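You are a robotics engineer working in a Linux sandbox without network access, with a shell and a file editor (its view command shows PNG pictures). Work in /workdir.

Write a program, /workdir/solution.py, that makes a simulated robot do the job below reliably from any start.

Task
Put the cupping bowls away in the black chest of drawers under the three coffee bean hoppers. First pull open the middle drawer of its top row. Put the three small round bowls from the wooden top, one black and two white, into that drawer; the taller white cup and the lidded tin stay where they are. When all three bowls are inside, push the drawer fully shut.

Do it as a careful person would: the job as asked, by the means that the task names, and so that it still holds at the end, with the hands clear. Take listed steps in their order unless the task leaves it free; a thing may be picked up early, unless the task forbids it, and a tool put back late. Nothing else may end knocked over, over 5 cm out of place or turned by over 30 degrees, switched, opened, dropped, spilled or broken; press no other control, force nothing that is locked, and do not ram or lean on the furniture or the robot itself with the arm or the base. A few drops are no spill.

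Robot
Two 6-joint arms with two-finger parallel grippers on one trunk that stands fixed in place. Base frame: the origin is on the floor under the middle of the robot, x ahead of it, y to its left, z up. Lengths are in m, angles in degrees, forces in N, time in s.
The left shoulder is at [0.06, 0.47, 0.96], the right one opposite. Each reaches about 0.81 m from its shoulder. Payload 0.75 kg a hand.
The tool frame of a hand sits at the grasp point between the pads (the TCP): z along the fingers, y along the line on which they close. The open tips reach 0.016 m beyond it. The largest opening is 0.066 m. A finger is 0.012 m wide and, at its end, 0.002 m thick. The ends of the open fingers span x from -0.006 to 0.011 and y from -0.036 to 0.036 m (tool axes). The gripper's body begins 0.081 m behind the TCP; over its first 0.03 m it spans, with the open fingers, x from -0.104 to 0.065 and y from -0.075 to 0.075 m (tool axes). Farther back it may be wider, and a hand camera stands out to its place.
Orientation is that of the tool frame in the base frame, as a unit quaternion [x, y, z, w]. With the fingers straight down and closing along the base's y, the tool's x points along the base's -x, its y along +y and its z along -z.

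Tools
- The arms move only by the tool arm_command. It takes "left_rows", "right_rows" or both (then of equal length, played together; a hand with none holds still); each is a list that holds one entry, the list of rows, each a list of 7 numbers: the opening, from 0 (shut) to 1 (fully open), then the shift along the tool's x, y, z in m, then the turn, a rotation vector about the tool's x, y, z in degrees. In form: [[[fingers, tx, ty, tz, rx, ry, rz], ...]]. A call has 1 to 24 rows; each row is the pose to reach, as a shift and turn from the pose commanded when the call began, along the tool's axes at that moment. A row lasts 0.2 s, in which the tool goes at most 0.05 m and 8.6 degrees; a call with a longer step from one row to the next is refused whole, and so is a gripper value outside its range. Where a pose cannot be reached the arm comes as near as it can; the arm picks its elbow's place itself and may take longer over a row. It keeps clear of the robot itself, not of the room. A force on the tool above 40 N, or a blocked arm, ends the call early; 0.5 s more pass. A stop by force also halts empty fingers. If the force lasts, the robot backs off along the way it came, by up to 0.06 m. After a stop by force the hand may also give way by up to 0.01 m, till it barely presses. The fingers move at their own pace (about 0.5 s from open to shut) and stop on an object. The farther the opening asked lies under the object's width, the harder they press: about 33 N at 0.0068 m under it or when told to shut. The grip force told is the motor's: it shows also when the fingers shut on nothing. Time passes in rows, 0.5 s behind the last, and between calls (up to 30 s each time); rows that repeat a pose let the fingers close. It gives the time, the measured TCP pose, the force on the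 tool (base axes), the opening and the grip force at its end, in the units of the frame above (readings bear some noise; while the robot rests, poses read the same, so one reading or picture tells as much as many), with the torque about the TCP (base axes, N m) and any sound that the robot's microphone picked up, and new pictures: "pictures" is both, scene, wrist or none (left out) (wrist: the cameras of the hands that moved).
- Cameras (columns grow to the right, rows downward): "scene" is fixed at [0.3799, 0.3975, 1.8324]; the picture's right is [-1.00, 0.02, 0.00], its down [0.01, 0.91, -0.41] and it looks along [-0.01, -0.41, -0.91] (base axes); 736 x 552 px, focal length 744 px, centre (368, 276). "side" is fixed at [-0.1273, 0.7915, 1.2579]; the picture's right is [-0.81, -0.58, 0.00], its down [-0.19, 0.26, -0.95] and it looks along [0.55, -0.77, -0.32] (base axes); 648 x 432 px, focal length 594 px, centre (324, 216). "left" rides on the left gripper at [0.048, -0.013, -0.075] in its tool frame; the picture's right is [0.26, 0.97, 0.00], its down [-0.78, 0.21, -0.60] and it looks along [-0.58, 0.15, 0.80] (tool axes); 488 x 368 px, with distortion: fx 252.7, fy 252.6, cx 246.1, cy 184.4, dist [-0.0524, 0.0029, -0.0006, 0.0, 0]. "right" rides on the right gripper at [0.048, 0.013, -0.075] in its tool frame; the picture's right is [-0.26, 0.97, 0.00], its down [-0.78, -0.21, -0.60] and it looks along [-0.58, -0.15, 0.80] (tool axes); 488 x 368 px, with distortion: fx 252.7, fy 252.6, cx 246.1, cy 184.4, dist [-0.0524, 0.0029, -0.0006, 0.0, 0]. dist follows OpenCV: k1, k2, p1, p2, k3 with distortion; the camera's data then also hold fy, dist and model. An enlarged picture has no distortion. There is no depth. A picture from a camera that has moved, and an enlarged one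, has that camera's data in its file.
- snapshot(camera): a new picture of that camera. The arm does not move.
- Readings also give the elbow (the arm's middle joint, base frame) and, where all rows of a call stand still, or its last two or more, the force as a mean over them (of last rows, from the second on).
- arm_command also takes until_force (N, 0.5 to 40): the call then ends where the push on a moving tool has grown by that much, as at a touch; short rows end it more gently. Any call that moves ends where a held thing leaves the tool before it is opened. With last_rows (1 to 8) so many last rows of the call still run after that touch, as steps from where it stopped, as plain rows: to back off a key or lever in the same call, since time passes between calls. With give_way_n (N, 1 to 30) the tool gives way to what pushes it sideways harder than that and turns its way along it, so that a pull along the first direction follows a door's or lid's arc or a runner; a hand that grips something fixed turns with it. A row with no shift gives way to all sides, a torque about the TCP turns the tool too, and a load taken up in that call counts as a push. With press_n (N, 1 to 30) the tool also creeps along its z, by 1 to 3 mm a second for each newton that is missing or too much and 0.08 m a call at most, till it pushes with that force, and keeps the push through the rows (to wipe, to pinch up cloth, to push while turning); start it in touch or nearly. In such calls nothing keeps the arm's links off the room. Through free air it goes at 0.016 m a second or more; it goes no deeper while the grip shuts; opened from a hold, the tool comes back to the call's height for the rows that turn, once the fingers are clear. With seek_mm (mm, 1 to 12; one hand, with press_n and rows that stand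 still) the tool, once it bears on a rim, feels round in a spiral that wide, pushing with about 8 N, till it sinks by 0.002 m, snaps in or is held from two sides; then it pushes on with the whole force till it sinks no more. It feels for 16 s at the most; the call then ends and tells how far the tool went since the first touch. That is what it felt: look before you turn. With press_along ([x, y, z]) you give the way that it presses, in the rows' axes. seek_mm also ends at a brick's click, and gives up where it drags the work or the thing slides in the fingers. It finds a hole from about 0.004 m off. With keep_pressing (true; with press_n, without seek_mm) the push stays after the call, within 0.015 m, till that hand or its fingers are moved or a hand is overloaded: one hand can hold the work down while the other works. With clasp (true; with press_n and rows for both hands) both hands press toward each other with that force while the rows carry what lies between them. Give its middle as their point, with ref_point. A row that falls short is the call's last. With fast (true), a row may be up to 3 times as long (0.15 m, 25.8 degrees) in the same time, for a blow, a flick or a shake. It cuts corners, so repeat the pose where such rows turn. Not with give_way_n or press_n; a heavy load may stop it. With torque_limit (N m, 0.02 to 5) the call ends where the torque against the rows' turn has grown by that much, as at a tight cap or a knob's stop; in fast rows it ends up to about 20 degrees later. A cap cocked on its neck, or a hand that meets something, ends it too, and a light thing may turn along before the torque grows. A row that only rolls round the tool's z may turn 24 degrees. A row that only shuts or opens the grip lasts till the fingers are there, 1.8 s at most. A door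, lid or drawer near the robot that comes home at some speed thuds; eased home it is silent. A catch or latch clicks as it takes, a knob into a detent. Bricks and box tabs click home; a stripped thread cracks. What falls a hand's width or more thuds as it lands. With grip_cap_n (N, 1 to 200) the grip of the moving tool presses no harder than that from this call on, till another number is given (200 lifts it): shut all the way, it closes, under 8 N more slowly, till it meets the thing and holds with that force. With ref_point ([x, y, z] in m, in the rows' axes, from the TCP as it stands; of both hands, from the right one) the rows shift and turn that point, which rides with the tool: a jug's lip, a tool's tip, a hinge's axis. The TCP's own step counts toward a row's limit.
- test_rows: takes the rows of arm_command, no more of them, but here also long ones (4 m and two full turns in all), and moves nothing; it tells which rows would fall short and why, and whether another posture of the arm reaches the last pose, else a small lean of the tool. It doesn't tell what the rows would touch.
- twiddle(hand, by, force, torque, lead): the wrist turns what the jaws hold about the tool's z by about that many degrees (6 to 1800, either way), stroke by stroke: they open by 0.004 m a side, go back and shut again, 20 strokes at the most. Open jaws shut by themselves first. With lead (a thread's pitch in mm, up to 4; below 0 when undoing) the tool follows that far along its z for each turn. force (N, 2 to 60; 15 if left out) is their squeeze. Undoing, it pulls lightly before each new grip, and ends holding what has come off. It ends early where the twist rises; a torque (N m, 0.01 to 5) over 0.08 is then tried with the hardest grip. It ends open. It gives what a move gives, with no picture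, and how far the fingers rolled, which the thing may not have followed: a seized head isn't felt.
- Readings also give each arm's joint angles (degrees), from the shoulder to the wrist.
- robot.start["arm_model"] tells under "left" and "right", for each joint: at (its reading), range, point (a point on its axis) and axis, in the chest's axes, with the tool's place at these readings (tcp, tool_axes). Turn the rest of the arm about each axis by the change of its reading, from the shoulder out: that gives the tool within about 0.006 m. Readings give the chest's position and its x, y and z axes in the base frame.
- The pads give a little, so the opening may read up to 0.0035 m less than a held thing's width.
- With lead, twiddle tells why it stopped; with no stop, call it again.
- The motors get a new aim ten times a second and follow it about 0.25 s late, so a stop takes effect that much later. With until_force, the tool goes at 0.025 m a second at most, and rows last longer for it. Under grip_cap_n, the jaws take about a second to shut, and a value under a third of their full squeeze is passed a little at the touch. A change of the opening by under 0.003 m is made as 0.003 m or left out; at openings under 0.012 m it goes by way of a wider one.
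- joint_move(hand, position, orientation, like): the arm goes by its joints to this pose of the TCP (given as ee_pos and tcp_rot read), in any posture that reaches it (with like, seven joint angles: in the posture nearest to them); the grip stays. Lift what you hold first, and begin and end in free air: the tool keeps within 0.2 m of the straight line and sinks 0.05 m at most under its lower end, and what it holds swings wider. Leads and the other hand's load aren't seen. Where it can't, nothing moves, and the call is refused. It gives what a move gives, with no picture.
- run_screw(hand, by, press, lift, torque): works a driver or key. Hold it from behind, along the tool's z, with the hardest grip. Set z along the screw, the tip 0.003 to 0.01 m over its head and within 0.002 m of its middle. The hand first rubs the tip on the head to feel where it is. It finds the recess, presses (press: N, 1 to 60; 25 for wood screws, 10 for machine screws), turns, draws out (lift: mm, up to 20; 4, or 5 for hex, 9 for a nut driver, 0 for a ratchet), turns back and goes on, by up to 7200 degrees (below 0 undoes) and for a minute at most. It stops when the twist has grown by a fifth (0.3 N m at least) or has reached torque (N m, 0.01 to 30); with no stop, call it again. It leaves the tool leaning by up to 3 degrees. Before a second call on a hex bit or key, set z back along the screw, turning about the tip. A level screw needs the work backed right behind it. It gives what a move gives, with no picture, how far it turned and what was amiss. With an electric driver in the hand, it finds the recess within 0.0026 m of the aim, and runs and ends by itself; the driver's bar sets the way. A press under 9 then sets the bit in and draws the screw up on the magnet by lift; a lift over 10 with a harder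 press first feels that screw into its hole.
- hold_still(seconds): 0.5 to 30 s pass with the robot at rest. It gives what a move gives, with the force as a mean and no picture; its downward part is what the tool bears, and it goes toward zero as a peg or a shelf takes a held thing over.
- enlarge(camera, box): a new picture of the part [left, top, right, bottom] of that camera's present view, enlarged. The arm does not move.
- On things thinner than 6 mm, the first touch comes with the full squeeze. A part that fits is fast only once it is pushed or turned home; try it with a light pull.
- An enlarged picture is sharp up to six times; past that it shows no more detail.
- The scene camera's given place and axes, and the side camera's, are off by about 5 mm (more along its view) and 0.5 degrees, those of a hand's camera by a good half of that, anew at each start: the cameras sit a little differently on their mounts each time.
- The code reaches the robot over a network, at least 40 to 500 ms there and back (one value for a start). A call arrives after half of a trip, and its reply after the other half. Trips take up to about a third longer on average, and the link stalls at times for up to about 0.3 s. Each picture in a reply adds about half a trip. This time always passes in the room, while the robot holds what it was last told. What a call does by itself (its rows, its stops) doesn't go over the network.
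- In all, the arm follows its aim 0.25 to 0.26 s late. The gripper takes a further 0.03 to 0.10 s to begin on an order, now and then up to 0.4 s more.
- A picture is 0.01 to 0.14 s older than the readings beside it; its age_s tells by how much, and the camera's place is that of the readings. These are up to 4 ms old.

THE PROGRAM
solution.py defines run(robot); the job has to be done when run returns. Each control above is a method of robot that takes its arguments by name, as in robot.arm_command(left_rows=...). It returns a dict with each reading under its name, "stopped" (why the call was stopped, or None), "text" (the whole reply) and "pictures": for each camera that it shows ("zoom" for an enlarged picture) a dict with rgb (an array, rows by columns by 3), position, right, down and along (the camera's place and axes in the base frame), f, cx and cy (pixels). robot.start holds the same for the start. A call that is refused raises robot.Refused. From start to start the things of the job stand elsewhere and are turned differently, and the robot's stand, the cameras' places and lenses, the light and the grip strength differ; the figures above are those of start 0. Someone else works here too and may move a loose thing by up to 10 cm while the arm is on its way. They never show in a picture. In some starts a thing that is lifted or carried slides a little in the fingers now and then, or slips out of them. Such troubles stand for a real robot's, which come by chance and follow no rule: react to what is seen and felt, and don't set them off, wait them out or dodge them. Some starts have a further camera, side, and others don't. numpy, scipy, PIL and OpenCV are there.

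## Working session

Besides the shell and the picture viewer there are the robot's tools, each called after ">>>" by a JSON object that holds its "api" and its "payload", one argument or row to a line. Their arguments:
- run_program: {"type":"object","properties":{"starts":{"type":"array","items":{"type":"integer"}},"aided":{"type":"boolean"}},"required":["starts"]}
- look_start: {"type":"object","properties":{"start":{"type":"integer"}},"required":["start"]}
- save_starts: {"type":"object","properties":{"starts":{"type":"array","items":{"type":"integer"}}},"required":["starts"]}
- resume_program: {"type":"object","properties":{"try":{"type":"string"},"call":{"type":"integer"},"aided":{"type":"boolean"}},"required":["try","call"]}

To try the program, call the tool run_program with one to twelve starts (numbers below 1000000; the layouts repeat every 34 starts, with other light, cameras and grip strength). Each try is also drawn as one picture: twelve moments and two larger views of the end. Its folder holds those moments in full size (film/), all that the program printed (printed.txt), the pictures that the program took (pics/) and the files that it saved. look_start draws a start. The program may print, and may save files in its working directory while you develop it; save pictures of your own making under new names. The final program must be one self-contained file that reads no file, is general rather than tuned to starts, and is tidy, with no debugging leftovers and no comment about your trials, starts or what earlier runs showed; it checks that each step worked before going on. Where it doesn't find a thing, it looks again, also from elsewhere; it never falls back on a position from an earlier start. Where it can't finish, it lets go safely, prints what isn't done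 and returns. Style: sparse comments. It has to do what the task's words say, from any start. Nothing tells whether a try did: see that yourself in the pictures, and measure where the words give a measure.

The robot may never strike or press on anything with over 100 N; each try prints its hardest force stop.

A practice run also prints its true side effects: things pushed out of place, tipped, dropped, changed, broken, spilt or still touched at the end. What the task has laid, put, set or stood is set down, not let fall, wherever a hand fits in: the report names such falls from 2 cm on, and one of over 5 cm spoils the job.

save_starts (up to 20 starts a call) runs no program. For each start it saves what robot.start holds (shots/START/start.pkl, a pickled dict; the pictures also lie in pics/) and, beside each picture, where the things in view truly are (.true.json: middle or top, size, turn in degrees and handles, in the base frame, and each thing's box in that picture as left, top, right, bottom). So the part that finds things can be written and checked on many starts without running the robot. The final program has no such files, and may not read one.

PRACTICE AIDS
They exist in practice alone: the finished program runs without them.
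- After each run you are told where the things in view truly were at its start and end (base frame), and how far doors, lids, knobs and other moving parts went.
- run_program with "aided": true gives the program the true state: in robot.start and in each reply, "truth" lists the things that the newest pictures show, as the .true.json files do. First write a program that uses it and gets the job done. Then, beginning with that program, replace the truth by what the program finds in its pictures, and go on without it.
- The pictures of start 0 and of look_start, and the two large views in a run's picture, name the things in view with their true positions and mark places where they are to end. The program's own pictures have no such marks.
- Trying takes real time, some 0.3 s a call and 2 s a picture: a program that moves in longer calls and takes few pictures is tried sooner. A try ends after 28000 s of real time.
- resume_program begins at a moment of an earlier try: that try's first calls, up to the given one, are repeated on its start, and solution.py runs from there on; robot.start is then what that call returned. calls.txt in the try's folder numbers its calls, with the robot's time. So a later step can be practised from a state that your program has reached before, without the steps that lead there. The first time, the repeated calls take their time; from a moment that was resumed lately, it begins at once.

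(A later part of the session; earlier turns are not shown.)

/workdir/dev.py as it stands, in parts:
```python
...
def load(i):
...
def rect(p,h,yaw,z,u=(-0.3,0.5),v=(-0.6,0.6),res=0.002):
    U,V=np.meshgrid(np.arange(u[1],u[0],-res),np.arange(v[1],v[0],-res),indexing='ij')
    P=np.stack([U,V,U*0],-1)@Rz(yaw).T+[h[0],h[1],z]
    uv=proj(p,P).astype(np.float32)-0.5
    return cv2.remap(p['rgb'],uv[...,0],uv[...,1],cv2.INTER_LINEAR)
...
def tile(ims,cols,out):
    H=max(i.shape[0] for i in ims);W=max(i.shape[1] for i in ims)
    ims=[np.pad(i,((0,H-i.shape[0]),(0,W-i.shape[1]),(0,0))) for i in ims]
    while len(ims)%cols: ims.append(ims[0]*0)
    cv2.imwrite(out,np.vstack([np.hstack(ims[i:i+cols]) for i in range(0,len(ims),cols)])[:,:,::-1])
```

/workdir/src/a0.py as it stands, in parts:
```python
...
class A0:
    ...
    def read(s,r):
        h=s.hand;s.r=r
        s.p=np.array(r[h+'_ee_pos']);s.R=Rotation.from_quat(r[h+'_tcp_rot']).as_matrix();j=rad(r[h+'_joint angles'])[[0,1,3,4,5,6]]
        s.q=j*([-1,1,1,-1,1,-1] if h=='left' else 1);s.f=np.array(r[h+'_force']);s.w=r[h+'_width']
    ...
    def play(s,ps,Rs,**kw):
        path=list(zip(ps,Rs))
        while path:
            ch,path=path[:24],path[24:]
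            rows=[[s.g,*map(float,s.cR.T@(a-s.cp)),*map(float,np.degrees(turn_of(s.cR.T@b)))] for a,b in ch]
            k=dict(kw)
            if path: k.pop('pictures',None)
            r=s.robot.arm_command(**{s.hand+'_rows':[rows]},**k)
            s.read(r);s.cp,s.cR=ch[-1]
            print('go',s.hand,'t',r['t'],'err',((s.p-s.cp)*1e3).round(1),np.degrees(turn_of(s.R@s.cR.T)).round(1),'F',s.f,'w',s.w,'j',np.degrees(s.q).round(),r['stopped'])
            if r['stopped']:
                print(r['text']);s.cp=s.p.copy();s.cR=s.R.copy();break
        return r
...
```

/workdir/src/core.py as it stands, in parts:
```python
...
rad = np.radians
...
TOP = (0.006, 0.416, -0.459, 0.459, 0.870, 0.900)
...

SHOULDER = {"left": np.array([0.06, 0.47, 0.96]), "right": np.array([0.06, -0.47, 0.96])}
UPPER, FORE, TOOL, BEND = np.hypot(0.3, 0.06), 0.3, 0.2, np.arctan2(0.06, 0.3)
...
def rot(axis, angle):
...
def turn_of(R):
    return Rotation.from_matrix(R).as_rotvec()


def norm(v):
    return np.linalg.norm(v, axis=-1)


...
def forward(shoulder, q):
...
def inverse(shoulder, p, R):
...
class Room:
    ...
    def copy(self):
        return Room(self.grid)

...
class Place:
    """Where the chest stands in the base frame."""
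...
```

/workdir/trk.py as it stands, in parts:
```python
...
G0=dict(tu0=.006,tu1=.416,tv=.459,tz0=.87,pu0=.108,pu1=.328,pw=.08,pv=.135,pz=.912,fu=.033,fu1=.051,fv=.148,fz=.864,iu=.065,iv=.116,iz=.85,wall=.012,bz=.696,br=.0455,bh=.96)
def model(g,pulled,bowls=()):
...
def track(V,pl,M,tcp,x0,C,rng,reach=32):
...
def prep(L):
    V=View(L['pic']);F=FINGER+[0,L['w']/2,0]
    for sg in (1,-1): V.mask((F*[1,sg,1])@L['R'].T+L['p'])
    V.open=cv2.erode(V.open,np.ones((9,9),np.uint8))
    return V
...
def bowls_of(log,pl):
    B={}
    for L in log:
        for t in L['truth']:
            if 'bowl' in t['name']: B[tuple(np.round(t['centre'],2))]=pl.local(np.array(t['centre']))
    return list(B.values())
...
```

```bash
cd /workdir; cat > em.py <<'E'
from trk import *
import os
G1=dict(G0);G1.update(tu0=.005,tu1=.413,tv=.458,tz0=.8715,pu0=.109,pu1=.325,pw=.0795,pv=.134,pz=.911,fu=.0345,fu1=.0525,fv=.147,iu=.066,wall=.011,iz=.8495,br=.046,bh=.9603)
def pulled_of(log):
    last=0
    for L in log:
        for t in L['truth']:
            if t['name']=='top spare lid drawer': last=t['now']
        L['pulled']=last
def get(f):
    c=f+'.trk'
    if os.path.exists(c): return pickle.load(open(c,'rb'))
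    rng=np.random.default_rng(0);C=np.diag(np.r_[[.006]*3,rad([2.5]*3)]**2)
    log=pickle.load(open(f,'rb'));pl=Place(*log[0]['h'][:2],log[0]['yaw']);B=bowls_of(log,pl);pulled_of(log);out=[]
    for L in log[2:]:
        x,S,m=track(prep(L),pl,model(G1,L['pulled'],B),L['p'],np.zeros(6),C,rng)
        if m: out.append({**{k:L[k] for k in L if k!='pic'},'x':x,'S':S})
    pickle.dump(out,open(c,'wb'));return out
def jac(sh,q):
    p,R=forward(sh,q)[:2];J=[]
    for e in np.eye(6):
        a,b=forward(sh,q+e*1e-6)[:2];J.append(np.r_[a-p,turn_of(b@R.T)]/1e-6)
    return np.array(J).T
def feats(L,kind):
    sh=SHOULDER[L['hand']];q=L['q'];J=jac(sh,q);p,R,e,w=forward(sh,q);F=[];sg=[]
    if 'j' in kind:F.append(J);sg+=[rad(3)]*6
    if 't' in kind:F.append(np.kron(np.eye(2),R));sg+=[.004]*3+[rad(1)]*3
    if 'b' in kind:
        K=np.eye(6);K[:3,3:]=np.cross(np.eye(3),p-L['h']).T;F.append(K);sg+=[.004]*3+[rad(1)]*3
    if 's' in kind:
        def U(q):
            p,R,e,w=forward(sh,q);return 1.0*e[2]+1.0*w[2]+.8*(p-.12*R[:,2])[2]
        tau=np.array([-(U(q+k*1e-6)-U(q))/1e-6*9.81 for k in np.eye(6)])
        F.append((J*tau)[:,1:5]);sg+=[rad(1)]*4
    if 'f' in kind:
        dq=inverse(sh,L['cp'],L['cR'])-q;F.append(J*np.tanh(dq/rad(.15)));sg+=[rad(.5)]*6
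    return np.hstack(F),np.array(sg)
if __name__=='__main__':
  np.set_printoptions(linewidth=200,suppress=True)
  for f in sys.argv[1:]:
    D=get(f);print(f,len(D),'raw',np.sqrt(np.mean([L['x']**2 for L in D],0)).round(4))
    for kind in ['j','jt','jtb','jts','jtbs','jtf','jtsf','jtbsf']:
        A=np.array([feats(L,kind)[0] for L in D]);sg=feats(D[0],kind)[1];X=np.array([L['x'] for L in D])
        N=np.diag(np.r_[[.001]*3,rad([.25]*3)]**2);W=np.array([np.linalg.inv(L['S']*4+N) for L in D]);w=np.ones(len(D))
        def fit(w): return np.linalg.solve(np.einsum('k,kia,kij,kjb->ab',w,A,W,A)+np.diag(1/sg**2),np.einsum('k,kia,kij,kj->a',w,A,W,X))
        for _ in range(8):
            th=fit(w);r=X-A@th;chi=np.einsum('ki,kij,kj->k',r,W,r);w=1/(1+chi/20)
        r=np.array([X[k]-A[k]@fit(w*(np.arange(len(D))!=k)) for k in range(len(D))])
        print(kind.ljust(6),'loo pos',np.percentile(norm(r[:,:3])*1e3,[50,80]).round(1),'rot',np.degrees(np.percentile(norm(r[:,3:]),[50,80])).round(2),np.where(sg==.004,th*1e3,np.degrees(th)).round(1))
E
time python3 em.py runs/008_start{2,20,0,1}/log.pkl
```

```text
runs/008_start2/log.pkl 26 raw [0.0029 0.0038 0.0034 0.0318 0.0446 0.0269]
j      loo pos [3.8 5.9] rot [0.53 0.9 ] [ 0.9 -1.9  2.3 -1.9 -2.9 -0. ]
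jt     loo pos [3.6 5.6] rot [0.59 0.93] [ 0.7 -1.6  2.4 -1.8 -3.2 -0.2  2.3  0.4 -3.3 -0.  -0.1 -0. ]
jtb    loo pos [3.1 5.4] rot [0.55 0.85] [ 0.7 -0.9  1.5 -1.7 -3.  -0.2  2.5  0.7 -2.9 -0.  -0.1 -0.  -4.2 -0.9  1.2 -0.  -0.   0. ]
jts    loo pos [3.6 5.9] rot [0.57 0.92] [ 0.7 -2.5  1.4 -1.8 -3.1 -0.2  2.4  0.5 -2.9 -0.  -0.1 -0.   0.1  0.2  0.6 -0.3]
jtbs   loo pos [3.3 5.6] rot [0.57 0.91] [ 0.7 -1.4  0.  -1.8 -3.  -0.2  2.5  0.7 -2.5 -0.  -0.1 -0.  -3.8 -0.8  1.8  0.  -0.   0.   0.   0.3  0.4 -0.2]
jtf    loo pos [3.6 5.8] rot [0.62 0.95] [ 0.7 -1.6  2.6 -1.7 -3.3 -0.2  2.2  0.4 -4.1 -0.  -0.1 -0.   0.1 -0.  -0.1  0.2  0.1 -0. ]
jtsf   loo pos [3.4 5.9] rot [0.57 0.96] [ 0.7 -2.6  1.5 -1.6 -3.2 -0.2  2.3  0.6 -3.1 -0.  -0.1 -0.   0.1  0.2  1.  -0.1  0.1 -0.1 -0.1  0.3  0.1 -0. ]
jtbsf  loo pos [3.3 5.1] rot [0.51 0.95] [ 0.7 -1.3  0.3 -1.7 -3.1 -0.2  2.7  0.6 -3.  -0.  -0.1 -0.  -3.7 -0.8  2.3  0.  -0.1  0.   0.   0.3  0.6 -0.1 -0.1 -0.  -0.1  0.1  0.1 -0.1]
runs/008_start20/log.pkl 26 raw [0.0027 0.0034 0.0042 0.0235 0.0319 0.0085]
j      loo pos [4.1 5.5] rot [0.65 1.02] [ 0.6 -0.9  1.8 -1.5 -2.2  0.9]
jt     loo pos [3.3 5.5] rot [0.62 1.06] [ 0.8 -0.8  1.6 -1.4 -2.4  0.9 -1.3 -3.1  0.3  0.1 -0.   0.1]
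jtb    loo pos [3.1 5.3] rot [0.57 0.85] [ 0.8 -0.7  0.6 -1.5 -1.8  0.9 -1.  -2.8  0.1  0.2 -0.   0.1 -4.1 -1.4 -5.4  0.1  0.4  0. ]
jts    loo pos [3.5 5.6] rot [0.58 1.17] [ 0.8 -1.3 -0.2 -1.4 -2.1  0.9 -1.2 -2.9  2.3  0.1 -0.   0.1  0.   0.3  1.3  1. ]
jtbs   loo pos [3.  5.3] rot [0.6  0.86] [ 0.9 -0.9 -0.9 -1.5 -1.8  0.9 -0.9 -2.7  2.3  0.2 -0.1  0.1 -3.5 -1.2 -2.5  0.2  0.3  0.   0.   0.3  0.9  1.2]
jtf    loo pos [3.2 5.3] rot [0.63 1.15] [ 0.8 -0.8  1.7 -1.3 -2.4  0.9 -1.3 -3.1  0.2  0.1 -0.   0.1  0.  -0.  -0.   0.1 -0.1 -0.1]
jtsf   loo pos [3.5 5.3] rot [0.61 1.15] [ 0.8 -1.3 -0.3 -1.3 -2.1  0.9 -1.1 -2.9  2.3  0.1 -0.   0.1  0.   0.3  1.7  0.8  0.  -0.  -0.   0.2 -0.1 -0.1]
jtbsf  loo pos [3.2 5.5] rot [0.58 0.88] [ 0.8 -0.8 -0.7 -1.5 -1.8  0.9 -0.9 -2.7  2.3  0.2 -0.1  0.1 -3.7 -1.2 -2.5  0.2  0.3  0.   0.   0.3  0.9  1.1 -0.  -0.  -0.   0.  -0.1 -0.1]
runs/008_start0/log.pkl 26 raw [0.0041 0.003  0.0054 0.0272 0.0312 0.0648]
j      loo pos [5.1 8.9] rot [1.12 3.04] [ 0.2  0.3 -0.8  0.   0.9  4.4]
jt     loo pos [4.6 8.8] rot [1.16 3.1 ] [ 0.3  0.4 -0.6  0.1  0.6  4.   1.5 -1.4 -2.7 -0.2  0.3  0.4]
jtb    loo pos [3.8 8.3] rot [1.09 2.89] [ 0.1 -0.7  0.6  0.   0.5  3.3  2.4 -1.6 -1.3 -0.1 -0.1  0.4  4.4 -1.3 -0.4  0.2  0.5 -0.6]
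jts    loo pos [4.  7.9] rot [1.08 3.25] [ 0.4  1.1  1.1 -0.1  0.8  4.1  1.8 -0.9 -3.7 -0.1  0.1  0.5 -0.  -0.4 -0.  -0.3]
jtbs   loo pos [3.7 8. ] rot [1.1  2.97] [ 0.2 -0.2  1.7 -0.1  0.6  3.4  2.5 -1.3 -1.  -0.2 -0.1  0.4  3.4 -0.5  0.5  0.2  0.5 -0.6 -0.  -0.3  0.4 -0.1]
jtf    loo pos [4.5 9.1] rot [1.18 3.16] [ 0.3  0.4 -0.6  0.   0.6  4.   1.4 -1.4 -3.  -0.2  0.3  0.4 -0.  -0.1  0.  -0.1  0.1 -0.1]
jtsf   loo pos [4.4 8.5] rot [1.09 3.29] [ 0.4  1.1  1.1 -0.1  0.7  4.2  1.8 -0.9 -4.  -0.2  0.1  0.5 -0.  -0.4 -0.2 -0.2  0.  -0.  -0.   0.   0.1 -0.1]
jtbsf  loo pos [3.9 8.5] rot [1.14 2.9 ] [ 0.2 -0.2  1.5 -0.2  0.4  3.4  2.5 -1.4 -1.5 -0.2 -0.1  0.4  3.2 -0.4  1.   0.1  0.5 -0.7 -0.  -0.3  0.3 -0.1 -0.  -0.  -0.  -0.2  0.1 -0.1]
runs/008_start1/log.pkl 23 raw [0.0018 0.002  0.0044 0.0178 0.0143 0.0443]
j      loo pos [3.7 4.6] rot [0.68 1.14] [ 0.3  0.  -0.9 -0.4  0.5 -2.5]
jt     loo pos [2.3 4. ] rot [0.62 1.2 ] [ 0.2  0.2 -0.1 -0.2 -0.4 -2.4  1.2 -0.7 -5.6  0.4  0.4 -0.3]
jtb    loo pos [1.7 3.2] rot [0.69 1.35] [ 0.3 -0.4  0.3 -0.4 -0.5 -2.5  1.3 -0.8 -4.7  0.4  0.3 -0.3  0.7  0.8 -0.7  0.4  0.2 -0.3]
jts    loo pos [2.3 3.9] rot [0.64 1.17] [ 0.2  0.  -0.5 -0.2 -0.4 -2.4  1.1 -0.7 -5.2  0.4  0.4 -0.3  0.   0.1  0.2 -0.4]
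jtbs   loo pos [1.8 3.3] rot [0.64 1.28] [ 0.3 -0.8  0.3 -0.4 -0.5 -2.5  1.3 -0.9 -4.1  0.4  0.3 -0.3  1.5  0.5 -0.5  0.4  0.2 -0.3  0.   0.   0.4  0.1]
jtf    loo pos [2.6 4.2] rot [0.67 1.23] [ 0.2  0.1 -0.3 -0.2 -0.3 -2.4  1.1 -0.8 -5.   0.4  0.4 -0.3 -0.1 -0.  -0.1 -0.1 -0.1 -0.1]
jtsf   loo pos [2.7 4.1] rot [0.65 1.22] [ 0.1  0.1 -0.6 -0.2 -0.3 -2.4  1.1 -0.8 -5.   0.4  0.4 -0.3  0.   0.1  0.1 -0.4 -0.  -0.  -0.1 -0.  -0.1 -0.1]
jtbsf  loo pos [2.1 3.3] rot [0.66 1.36] [ 0.3 -0.9  0.1 -0.4 -0.5 -2.5  1.2 -0.9 -3.6  0.4  0.3 -0.3  1.2  0.6 -0.4  0.4  0.3 -0.3  0.   0.1  0.3  0.1 -0.1 -0.1 -0.1 -0.   0.  -0.1]
real	0m14.853s
user	0m25.444s
sys	0m0.199s
```

```bash
cd /workdir; cat > /tmp/e2.py <<'E'
import sys;sys.path.insert(0,'/workdir')
from em import *
np.set_printoptions(linewidth=200,suppress=True)
for f in sys.argv[1:]:
    print(f)
    for L in get(f):
        sh=SHOULDER[L['hand']];q=L['q'];J=jac(sh,q)
        def U(q):
            p,R,e,w=forward(sh,q);return .8*(p-.12*R[:,2]-.015*R[:,0])[2]
        tau=np.array([-(U(q+k*1e-6)-U(q))/1e-6*9.81 for k in np.eye(6)])
        sd=np.sqrt(np.diag(L['S']))
        if sd[:3].max()<.001: print(np.degrees(q).round().astype(int),'x',(L['x'][:3]*1e3).round(),np.degrees(L['R'].T@L['x'][3:]).round(1),'dq',np.degrees(np.linalg.solve(J,L['x'])).round(1),'tau',tau[3:].round(2),np.degrees(inverse(sh,L['cp'],L['cR'])-q).round(1))
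E
python3 /tmp/e2.py runs/008_start{0,20}/log.pkl
```

```text
runs/008_start0/log.pkl
[ -35   23   76    4   83 -136] x [ 6.  3. 10.] [-1.2  0.6  4. ] dq [ 1.3  0.7 -3.2 -1.3  2.8  5.6] tau [-0.13 -0.1  -0.  ] [-2.7 -6.9 14.8 -6.3 -3.2  1.4]
[-44  13  95  31  54 -74] x [ 3. -3. -0.] [-1.4  0.2  4.1] dq [-0.3  1.5 -2.3  0.   2.2  4.2] tau [-0.33  0.17 -0.01] [-4.  -8.7 11.6 -7.2 -1.9  1.7]
[-46  37  46  24  82 -36] x [ 1.  0. -1.] [-0.3  0.2  4.4] dq [ 0.   0.4 -0.6  0.1  0.5  4.5] tau [-0.3   0.24  0.02] [ -3.4 -10.2  19.9  -6.5  -5.9  -2.4]
[-42  19  94  28  77  26] x [0. 6. 8.] [1.1 0.7 4.3] dq [ 0.9 -0.6 -0.8 -0.7  2.   5.9] tau [-0.21 -0.03  0.04] [-4.3 -8.4 13.  -6.2 -3.2  0.9]
[-35  27  64  -6  79 -66] x [9. 3. 4.] [-2.2  2.9  3.6] dq [ 1.6  3.9 -7.3 -2.   6.7  5.3] tau [-0.05  0.16 -0.02] [-0.  -0.2  0.1 -0.1 -0.1 -0.2]
[ -29   24   65  -28   84 -133] x [ 4. -0.  5.] [-0.1 -3.4  4.6] dq [-0.6  2.7 -6.2  2.7  5.1  2.2] tau [ 0.22 -0.01  0.03] [ 0.3  0.7 -1.3 -0.6  0.6 -0.4]
[-47  24  63  19  85 -84] x [ 2. -2.  4.] [-0.7  0.4  4.2] dq [ 0.1  1.5 -3.2 -0.4  2.3  4.9] tau [-0.31  0.1  -0.01] [ 0.3  0.7 -1.5 -0.3  0.4  0.8]
[-50   2 106  21  69 -61] x [2. 1. 1.] [-0.4  0.2  4.3] dq [ 0.4  0.3 -0.7 -0.1  0.7  4.8] tau [-0.29  0.06  0.02] [ 0.2 -1.1  0.1 -0.5 -0.4  1. ]
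[ -40   16   72    1   77 -107] x [ 3. -1.  7.] [-1.1  0.5  4.5] dq [ 0.5  1.4 -3.5 -0.9  3.   5.2] tau [-0.13  0.12 -0.03] [ 0.5  0.7 -1.2 -0.5 -0.1 -0.1]
[-46  -1 108   4  62 -77] x [ 3. -0.  1.] [-0.5  0.2  4.2] dq [ 0.3  0.6 -1.1 -0.1  1.   4.6] tau [-0.14  0.14 -0.02] [ 0.1 -1.1  0.1 -0.5 -0.1  1. ]
[-49  33  53  25  92 -91] x [3. 0. 2.] [-0.7  0.3  4.3] dq [ 0.4  1.2 -2.6 -0.3  1.8  5.3] tau [-0.37  0.02 -0.01] [ 0.3  1.  -2.  -0.3  0.9  0.4]
[-44  22  69  27  90  85] x [10.  3.  7.] [ 1.7 -2.6  4.7] dq [ 2.2  2.3 -5.9 -2.7  3.7  8.2] tau [-0.18 -0.    0.  ] [ 0.4  0.9 -1.7 -0.2  0.6  0.7]
[-41  33  49  18 108 100] x [6. 2. 5.] [ 1.2 -0.6  4.6] dq [ 0.8  2.5 -5.1 -0.   3.6  6.1] tau [-0.07 -0.11 -0.02] [-0.   0.7 -1.7  0.1  1.   0.6]
runs/008_start20/log.pkl
[24 22 79  4 72 21] x [ 1. -0. -1.] [ 0.6 -1.6 -0.1] dq [ 0.4 -0.6  1.2 -1.2 -2.   0.6] tau [-0.    0.18  0.01] [-0.3 -2.2  0.1  0.2 -0.3 -0.3]
[32 22 90 -6 67 48] x [ 0. -1. -1.] [-0.7 -1.4 -0.1] dq [ 0.2 -0.9  1.6 -0.7 -2.2  0.4] tau [ 0.13  0.09 -0.01] [ 0.3  0.1  0.4 -0.4  0.1  0.5]
[-18  -4 102  15  73  72] x [-4. -4. -7.] [-1.1 -1.9 -0.3] dq [ 0.1 -1.3  2.6 -1.4 -2.9 -0.1] tau [-0.05  0.13  0.03] [-0.1  0.1  0.2 -0.8 -0.   0.2]
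[ 32  29  67   7  79 -10] x [-3. -2. -2.] [ 1.5 -1.4 -0.1] dq [ 0.5 -2.   3.8 -1.3 -3.5  0.4] tau [-0.1   0.17  0.01] [ 0.2  0.1 -0.4  0.3 -0.4 -0.5]
[29 40 51 12 88 78] x [-1.  2. -4.] [-0.7 -1.4  0. ] dq [ 0.7 -1.   2.5 -1.2 -2.5  0.4] tau [-0.02  0.03  0.01] [-0.1 -0.2  0.3  0.1 -0.3  0.2]
[ 29  11 101  12  52 136] x [-3.  5.  2.] [-2.6 -0.8 -1.2] dq [ 2.2 -0.8  0.6 -3.8 -1.5  3.3] tau [-0.03  0.08  0.01] [ 0.3  0.5 -0.2  0.  -0.9  0.7]
[ 25  33  68  22  81 119] x [-4.  2. -4.] [-1.1 -0.3 -0.1] dq [ 0.7 -1.   2.3 -0.7 -2.2  0.1] tau [-0.14 -0.09 -0.03] [-0.2  0.   0.2  0.  -0.2 -0.2]
[17 14 77 -2 87 24] x [ 2. -2. -2.] [ 0.6 -1.9  0.6] dq [ 0.2 -0.7  1.4 -1.3 -2.1  0.9] tau [ 0.07  0.14 -0.  ] [-0.1 -1.6  0.1 -0.6  0.5 -0.2]
[30 24 75 12 74 73] x [-3. -0. -4.] [-0.3 -1.8 -0.3] dq [ 0.9 -1.   2.3 -1.8 -2.2  0.8] tau [-0.01  0.1   0.02] [ 0.   0.1  0.   0.3 -0.5  0.3]
[ 38  37  50 -10  97 165] x [-3.  3. -2.] [-1.   1.7  0.2] dq [ 0.6 -2.3  4.3 -0.4 -3.9  1.2] tau [ 0.14 -0.14  0.02] [ 0.2 -0.2  0.3 -0.2 -0.   0.4]
[ -4 -12 105  -2  85  48] x [ 0. -6. -5.] [-0.1 -2.4  0.4] dq [-0.  -0.9  1.9 -1.7 -2.7  0.5] tau [ 0.11  0.1  -0.  ] [-0.1 -1.3  0.5 -0.4 -0.1 -0.1]
[ 37  17  83 -15  68  47] x [ 1. -5. -3.] [-0.6 -2.3 -0.7] dq [-0.1 -1.6  3.4 -1.5 -3.8  0.2] tau [ 0.22  0.19 -0.  ] [ 0.4  0.1 -0.  -0.6 -0.8  0.5]
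[ 43  13 104 -21  56  35] x [-2. -0.  2.] [-0.5 -1.8 -0.5] dq [ 0.3 -1.4  1.8 -0.9 -2.1  0.5] tau [ 0.21  0.15 -0.02] [ 0.3 -1.7  0.7 -0.3 -0.5  0.1]
[ 37   9 105 -14  41  49] x [-2. -1.  3.] [-1.2 -1.4 -0.7] dq [ 0.  -1.4  2.  -0.6 -2.4 -0.2] tau [0.16 0.33 0.02] [ 0.3  0.3  0.2 -0.5 -0.7  0.2]
[ 36  42  63 -11 102 162] x [-1.  5. -3.] [-1.9  1.7  0.3] dq [ 1.  -1.2  2.3 -0.8 -3.1  1.2] tau [ 0.14 -0.38  0.  ] [-0.  -0.1  0.4 -0.1 -0.1  0.6]
[ -9 -13 105  12  87 162] x [-1.  0. -2.] [-2.1 -0.  -0.5] dq [ 1.4 -0.5  0.6 -2.  -0.9  0.9] tau [-0.09 -0.1  -0.02] [-0.2 -1.3  0.5 -0.1 -0.3  0.2]
[24 48 51 25 97 70] x [-3.  3. -4.] [-0.1 -3.6  0.7] dq [ 1.4 -1.6  2.6 -3.  -2.9  1.1] tau [-0.16 -0.13 -0.01] [ 0.2 -0.2  0.2  0.   0.1 -0.3]
[ 44  29  71 -22  93 -53] x [ 3.  7. -1.] [ 2.5 -0.1  0.4] dq [ 0.9  0.   0.3 -1.2 -2.   1.3] tau [ 0.15 -0.06 -0.01] [ 0.2 -2.3  0.9 -0.2 -0.4 -0.4]
[-22  -4 102   4  85  54] x [-4. -5. -3.] [-0.7 -2.1 -0.2] dq [-0.3 -1.4  2.1 -1.3 -2.5 -0.4] tau [0.06 0.04 0.  ] [ 0.1  0.1 -0.5 -0.9  0.5  0.6]
[ 35  31  70 -13  79  14] x [-2. -3. -0.] [ 0.4 -2.2 -0.4] dq [ 0.2 -2.4  4.2 -1.1 -3.9  0.4] tau [ 0.16  0.12 -0.02] [-0.1  0.2  0.   0.2 -0.4  0.1]
[24 29 75 10 73 43] x [-2. -6. -6.] [-0.2 -2.  -0.7] dq [ 0.  -1.7  3.9 -1.2 -3.8 -0.7] tau [-0.02  0.12  0.02] [-0.1 -2.3  0.9 -0.1 -0.6  0.5]
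[ -3   4  94   5  96 -65] x [ 3. -0. -8.] [2.2 0.7 0.3] dq [ 0.8 -0.4  1.7 -1.4 -3.   0.8] tau [-0.16 -0.1   0.03] [-0.  -1.4  0.1 -0.8  0.3 -0.3]
[27 25 77 22 84 33] x [ -7.   2. -11.] [ 2.  -4.1 -0. ] dq [ 2.1 -2.2  4.6 -3.6 -5.3  1.5] tau [-0.16  0.02  0.03] [ 0.1  0.1  0.   0.1 -0.3  0.2]
```

```bash
cd /workdir; cat > /tmp/f.py <<'E'
import sys;sys.path.insert(0,'/workdir')
from em import *
np.set_printoptions(linewidth=200,suppress=True)
rows=[]
for si,f in enumerate(sys.argv[1:]):
    log=pickle.load(open(f,'rb'))
    for a,b in zip(log[2:],log[3:]):
        sh=SHOULDER[b['hand']];qa,qb=a['q'],b['q'];e=np.degrees(inverse(sh,b['cp'],b['cR'])-qb)
        if np.abs(e).max()>4: continue
        p,R,el,w=forward(sh,qb);out=rot(2,qb[0])[:,0];c=p-.12*R[:,2]
        rows.append(np.r_[si,e,np.degrees(qb-qa),(el-sh)@out,(w-sh)@out,(c-sh)@out,np.degrees(qb)])
D=np.array(rows)
import cv2
im=np.full((700,1500,3),255,np.uint8);cols=[(255,0,0),(0,150,0),(0,0,255),(200,0,200)]
for j in range(6):
    ox,oy=(j%3)*500,(j//3)*350+175
    x=[D[:,16+0]/100+.5,(D[:,13]+D[:,14]+D[:,15])/1.5,(D[:,14]+D[:,15]-2*D[:,13])/.9,D[:,19]/80+.5,D[:,20]/130,D[:,21]/340+.5][j]
    for k in range(-2,3): cv2.line(im,(ox,oy-k*60),(ox+480,oy-k*60),(200,200,200) if k else (0,0,0),1)
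    for r,xx in zip(D,x):
        if abs(r[7+j])>3: cv2.circle(im,(int(ox+xx*480),int(oy-r[1+j]*60)),4,cols[int(r[0])],-1 if r[7+j]>0 else 1)
    cv2.putText(im,f'joint {j}',(ox+5,oy-150),0,.6,(0,0,0),1)
cv2.imwrite('view/f.png',im)
E
python3 /tmp/f.py runs/008_start{2,20,0,1}/log.pkl
```

```text
(no output)
```

View /workdir/view/f.png

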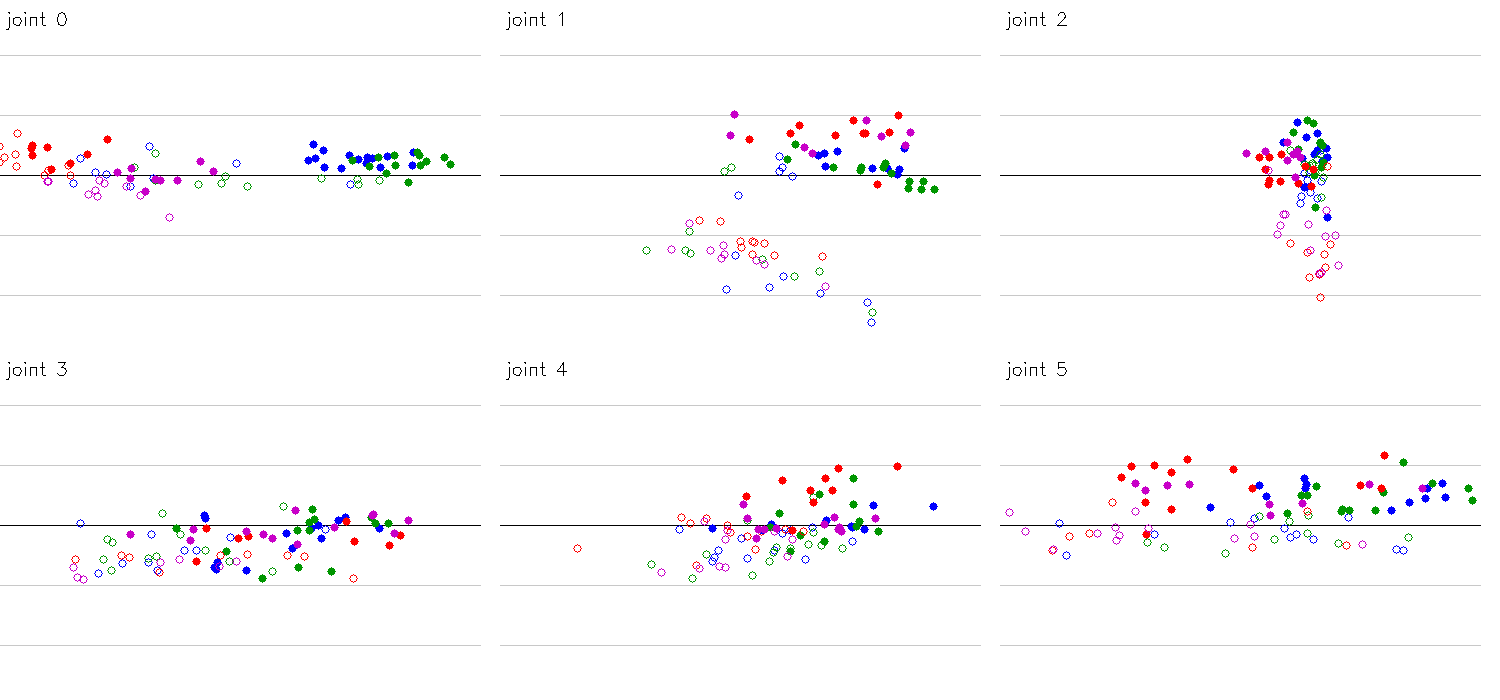

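>>> {"api": "save_starts", "payload": {
  "starts": [34,35,36,37,38,39,40,41,42,43,44,45,46,47,48,49,50,51,52,53]
}}

```text
shots/34: start.pkl, pics/000_scene.true.json, pics/000_right.true.json, pics/000_left.true.json, pics/000_side.true.json
shots/35: start.pkl, pics/000_scene.true.json, pics/000_right.true.json, pics/000_left.true.json, pics/000_side.true.json
shots/36: start.pkl, pics/000_scene.true.json, pics/000_right.true.json, pics/000_left.true.json, pics/000_side.true.json
shots/37: start.pkl, pics/000_scene.true.json, pics/000_right.true.json, pics/000_left.true.json, pics/000_side.true.json
shots/38: start.pkl, pics/000_scene.true.json, pics/000_right.true.json, pics/000_left.true.json, pics/000_side.true.json
shots/39: start.pkl, pics/000_scene.true.json, pics/000_right.true.json, pics/000_left.true.json, pics/000_side.true.json
shots/40: start.pkl, pics/000_scene.true.json, pics/000_right.true.json, pics/000_left.true.json, pics/000_side.true.json
shots/41: start.pkl, pics/000_scene.true.json, pics/000_right.true.json, pics/000_left.true.json, pics/000_side.true.json
shots/42: start.pkl, pics/000_scene.true.json, pics/000_right.true.json, pics/000_left.true.json, pics/000_side.true.json
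shots/43: start.pkl, pics/000_scene.true.json, pics/000_right.true.json, pics/000_left.true.json, pics/000_side.true.json
shots/44: start.pkl, pics/000_scene.true.json, pics/000_right.true.json, pics/000_left.true.json, pics/000_side.true.json
shots/45: start.pkl, pics/000_scene.true.json, pics/000_right.true.json, pics/000_left.true.json, pics/000_side.true.json
shots/46: start.pkl, pics/000_scene.true.json, pics/000_right.true.json, pics/000_left.true.json, pics/000_side.true.json
shots/47: start.pkl, pics/000_scene.true.json, pics/000_right.true.json, pics/000_left.true.json, pics/000_side.true.json
shots/48: start.pkl, pics/000_scene.true.json, pics/000_right.true.json, pics/000_left.true.json, pics/000_side.true.json
shots/49: start.pkl, pics/000_scene.true.json, pics/000_right.true.json, pics/000_left.true.json, pics/000_side.true.json
shots/50: start.pkl, pics/000_scene.true.json, pics/000_right.true.json, pics/000_left.true.json, pics/000_side.true.json
shots/51: start.pkl, pics/000_scene.true.json, pics/000_right.true.json, pics/000_left.true.json, pics/000_side.true.json
shots/52: start.pkl, pics/000_scene.true.json, pics/000_right.true.json, pics/000_left.true.json, pics/000_side.true.json
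shots/53: start.pkl, pics/000_scene.true.json, pics/000_right.true.json, pics/000_left.true.json, pics/000_side.true.json
```

>>> {"api": "save_starts", "payload": {
  "starts": [54,55,56,57,58,59,60,61,62,63,64,65,66,67,68,69,71,72,74,75]
}}

```text
shots/54: start.pkl, pics/000_scene.true.json, pics/000_right.true.json, pics/000_left.true.json, pics/000_side.true.json
shots/55: start.pkl, pics/000_scene.true.json, pics/000_right.true.json, pics/000_left.true.json, pics/000_side.true.json
shots/56: start.pkl, pics/000_scene.true.json, pics/000_right.true.json, pics/000_left.true.json, pics/000_side.true.json
shots/57: start.pkl, pics/000_scene.true.json, pics/000_right.true.json, pics/000_left.true.json, pics/000_side.true.json
shots/58: start.pkl, pics/000_scene.true.json, pics/000_right.true.json, pics/000_left.true.json, pics/000_side.true.json
shots/59: start.pkl, pics/000_scene.true.json, pics/000_right.true.json, pics/000_left.true.json, pics/000_side.true.json
shots/60: start.pkl, pics/000_scene.true.json, pics/000_right.true.json, pics/000_left.true.json, pics/000_side.true.json
shots/61: start.pkl, pics/000_scene.true.json, pics/000_right.true.json, pics/000_left.true.json, pics/000_side.true.json
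shots/62: start.pkl, pics/000_scene.true.json, pics/000_right.true.json, pics/000_left.true.json, pics/000_side.true.json
shots/63: start.pkl, pics/000_scene.true.json, pics/000_right.true.json, pics/000_left.true.json, pics/000_side.true.json
shots/64: start.pkl, pics/000_scene.true.json, pics/000_right.true.json, pics/000_left.true.json, pics/000_side.true.json
shots/65: start.pkl, pics/000_scene.true.json, pics/000_right.true.json, pics/000_left.true.json, pics/000_side.true.json
shots/66: start.pkl, pics/000_scene.true.json, pics/000_right.true.json, pics/000_left.true.json, pics/000_side.true.json
shots/67: start.pkl, pics/000_scene.true.json, pics/000_right.true.json, pics/000_left.true.json, pics/000_side.true.json
shots/68: start.pkl, pics/000_scene.true.json, pics/000_right.true.json, pics/000_left.true.json, pics/000_side.true.json
shots/69: start.pkl, pics/000_scene.true.json, pics/000_right.true.json, pics/000_left.true.json, pics/000_side.true.json
shots/71: start.pkl, pics/000_scene.true.json, pics/000_right.true.json, pics/000_left.true.json, pics/000_side.true.json
shots/72: start.pkl, pics/000_scene.true.json, pics/000_right.true.json, pics/000_left.true.json, pics/000_side.true.json
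shots/74: start.pkl, pics/000_scene.true.json, pics/000_right.true.json, pics/000_left.true.json, pics/000_side.true.json
shots/75: start.pkl, pics/000_scene.true.json, pics/000_right.true.json, pics/000_left.true.json, pics/000_side.true.json
```

```bash
cd /workdir; python3 - <<'E'
from dev import *
ims=[]
for i in [0,1,2,3,4,5,6,7,8,9,10,11,12,13,14,15,34,35,36,37,38,39,40,41]:
    s,h,yaw,b,th=load(i);im=rect(s['pictures']['scene'],h,yaw,.9,u=(-.2,.55),v=(-.6,.6),res=.0028).copy()
    cv2.putText(im,str(i),(4,16),0,.6,(255,255,0),2);ims.append(im)
tile(ims,4,'view/a.png')
print([ (i,list(load(i)[0]['pictures'])) for i in range(34,44)])
E
```

```text
[(34, ['scene', 'right', 'left', 'side']), (35, ['scene', 'right', 'left', 'side']), (36, ['scene', 'right', 'left', 'side']), (37, ['scene', 'right', 'left', 'side']), (38, ['scene', 'right', 'left', 'side']), (39, ['scene', 'right', 'left', 'side']), (40, ['scene', 'right', 'left', 'side']), (41, ['scene', 'right', 'left', 'side']), (42, ['scene', 'right', 'left', 'side']), (43, ['scene', 'right', 'left', 'side'])]
```

View /workdir/view/a.png

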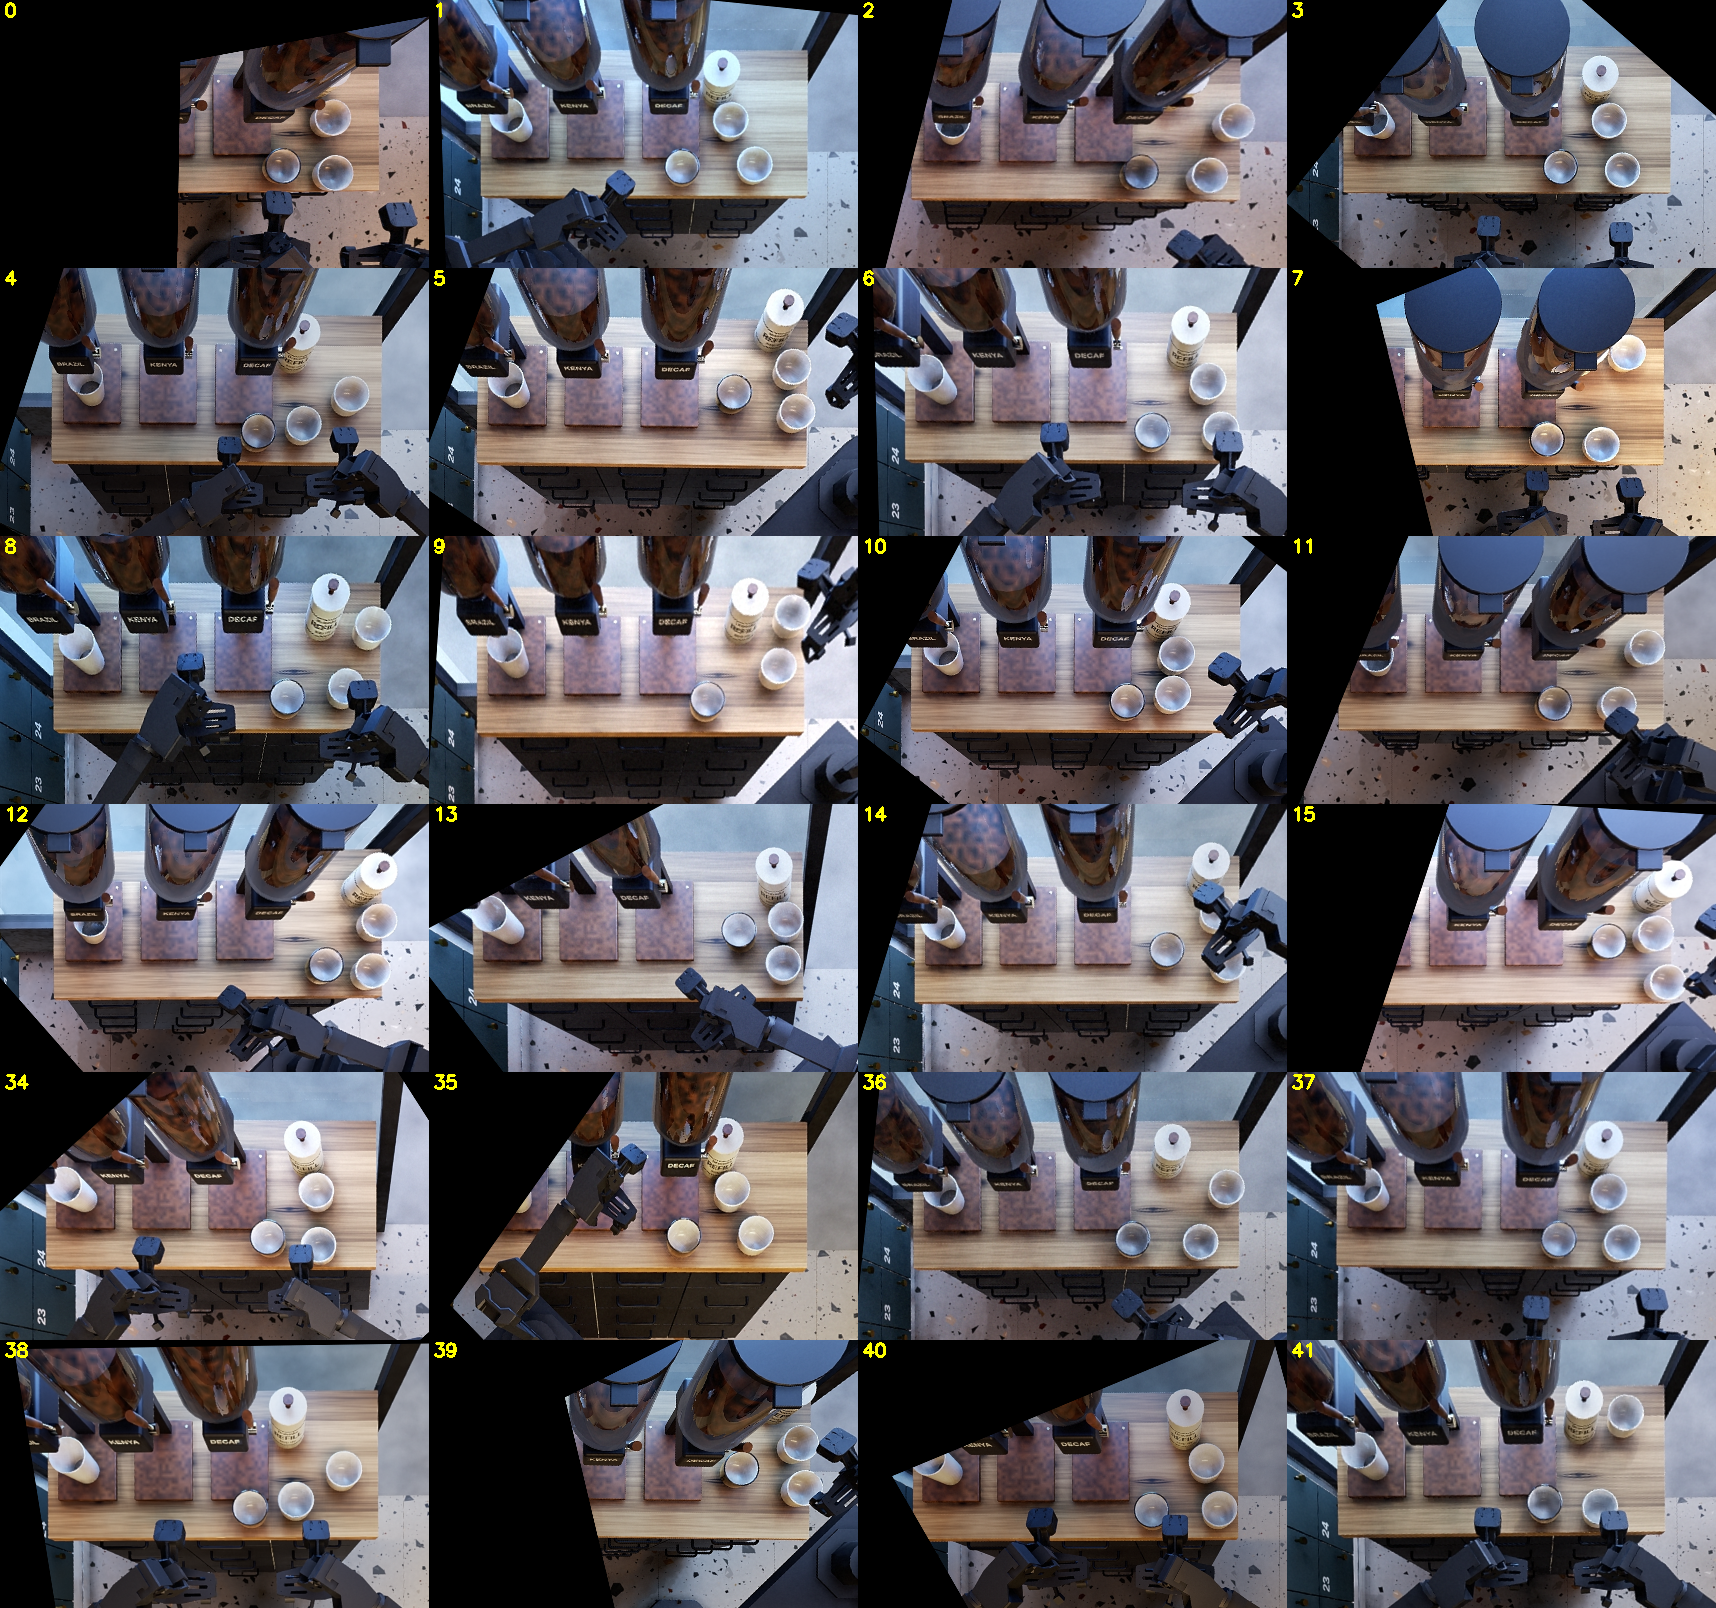

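```bash
cd /workdir; python3 - <<'E'
from dev import *
s,h,yaw,b,th=load(3)
for t in th:
    if 'tin' in t['name'] or 'cup' in t['name']: print({k:t[k] for k in t if k!='box'})
for hand in('left','right'): print(s['arm_model'][hand]['range'])
print({k:(v if k!='rgb' else v.shape) for k,v in s['pictures']['right'].items()})
print([ (round(load(i)[0]['left_ee_pos'][2],2),round(load(i)[0]['right_ee_pos'][2],2)) for i in range(30,60)])
E
python3 - <<'E'
import re
s=open('/workdir/src/core.py').read()
a=s.index('TOP = (');b=s.index('SHOULDER = ')
s=s[:a]+'''TOP = (0.005, 0.413, -0.458, 0.458, 0.8715, 0.900)
PLATES = [(0.109, 0.325, v - 0.0795, v + 0.0795, 0.900, 0.911) for v in (-0.076, 0.134, 0.344)]
FRONT_U, HANDLE_Z, TRAVEL = 0.034, 0.789, 0.218
COLUMN, ROW = 0.3, 0.192
PANEL = (FRONT_U, 0.052, -0.147, 0.147, 0.675, 0.864)
INSIDE = (0.066, 0.321, -0.116, 0.116, 0.696, 0.8495)
WALL = 0.011
TOP_Z, FLOOR_Z = TOP[5], INSIDE[4]
BOWL_R, BOWL_H, FOOT_R = 0.046, 0.060, 0.024
TIN_R, TIN_H = 0.046, 0.118

'''+s[b:]
open('/workdir/src/core.py','w').write(s)
E
```

```text
{'name': 'cupping bowl', 'centre': [0.542, -0.131, 0.93], 'size': [0.094, 0.089, 0.06], 'yaw': 18.0, 'tilt': 0, 'foot_top_z': [0.9, 0.96]}
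{'name': 'cupping bowl', 'centre': [0.55, 0.035, 0.93], 'size': [0.094, 0.089, 0.06], 'yaw': 90.0, 'tilt': 0, 'foot_top_z': [0.9, 0.96]}
{'name': 'cupping bowl', 'centre': [0.675, -0.095, 0.93], 'size': [0.094, 0.089, 0.06], 'yaw': 90.0, 'tilt': 0, 'foot_top_z': [0.9, 0.96]}
[[-175.0, 175.0], [-104.0, 70.0], [0.0, 0.0], [2.0, 178.0], [-175.0, 175.0], [-105.0, 126.0], [-175.0, 175.0]]
[[-175.0, 175.0], [-104.0, 70.0], [0.0, 0.0], [2.0, 178.0], [-175.0, 175.0], [-105.0, 126.0], [-175.0, 175.0]]
{'position': array([ 0.229 , -0.0732,  1.1865]), 'right': array([ 0.2552,  0.9668, -0.0131]), 'down': array([ 0.7796, -0.1978,  0.5942]), 'along': array([ 0.5719, -0.1618, -0.8042]), 'f': 252.7, 'cx': 246.1, 'cy': 184.4, 'fy': 252.6, 'dist': array([-0.0524,  0.0029, -0.0006,  0.    ,  0.    ]), 'model': 'radial', 'age_s': 0.099, 'rgb': (368, 488, 3)}
[(1.16, 1.17), (1.16, 1.18), (1.16, 1.2), (1.16, 1.16), (1.17, 1.11), (1.15, 1.16), (1.16, 1.21), (1.11, 1.11), (1.14, 1.11), (1.13, 1.14), (1.11, 1.11), (1.11, 1.11), (1.11, 1.13), (1.16, 1.15), (1.11, 1.11), (1.16, 1.15), (1.16, 1.15), (1.11, 1.11), (1.11, 1.11), (1.11, 1.11), (1.16, 1.16), (1.13, 1.14), (1.11, 1.11), (1.11, 1.11), (1.16, 1.17), (1.16, 1.16), (1.16, 1.18), (1.16, 1.21), (1.14, 1.11), (1.16, 1.14)]
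```

```bash
cd /workdir; python3 - <<'E'
from dev import *
for i in range(34):
    s,h,yaw,b,th=load(i)
    for t in th:
        if 'tin' in t['name'] and i in (4,5,6,8): print({k:t[k] for k in t if k!='box'})
L=pickle.load(open('runs/008_start20/log.pkl','rb'))
n=0
ims=[]
for f in ['runs/008_start20/log.pkl','runs/008_start2/log.pkl','runs/008_start1/log.pkl']:
  for l in pickle.load(open(f,'rb')):
    if sum('bowl' in t['name'] for t in l['truth'])>=2: ims.append(l['pic']['rgb'])
tile(ims[:12],4,'view/a.png');print(len(ims))
E
```

```text
{'name': 'refill tin lid', 'centre': [0.552, -0.581, 1.025], 'size': [0.094, 0.094, 0.03], 'yaw': -135.0, 'tilt': 0, 'foot_top_z': [1.01, 1.04]}
{'name': 'refill tin', 'centre': [0.552, -0.581, 0.955], 'size': [0.09, 0.09, 0.11], 'yaw': -135.0, 'tilt': 0, 'foot_top_z': [0.9, 1.01]}
84
```

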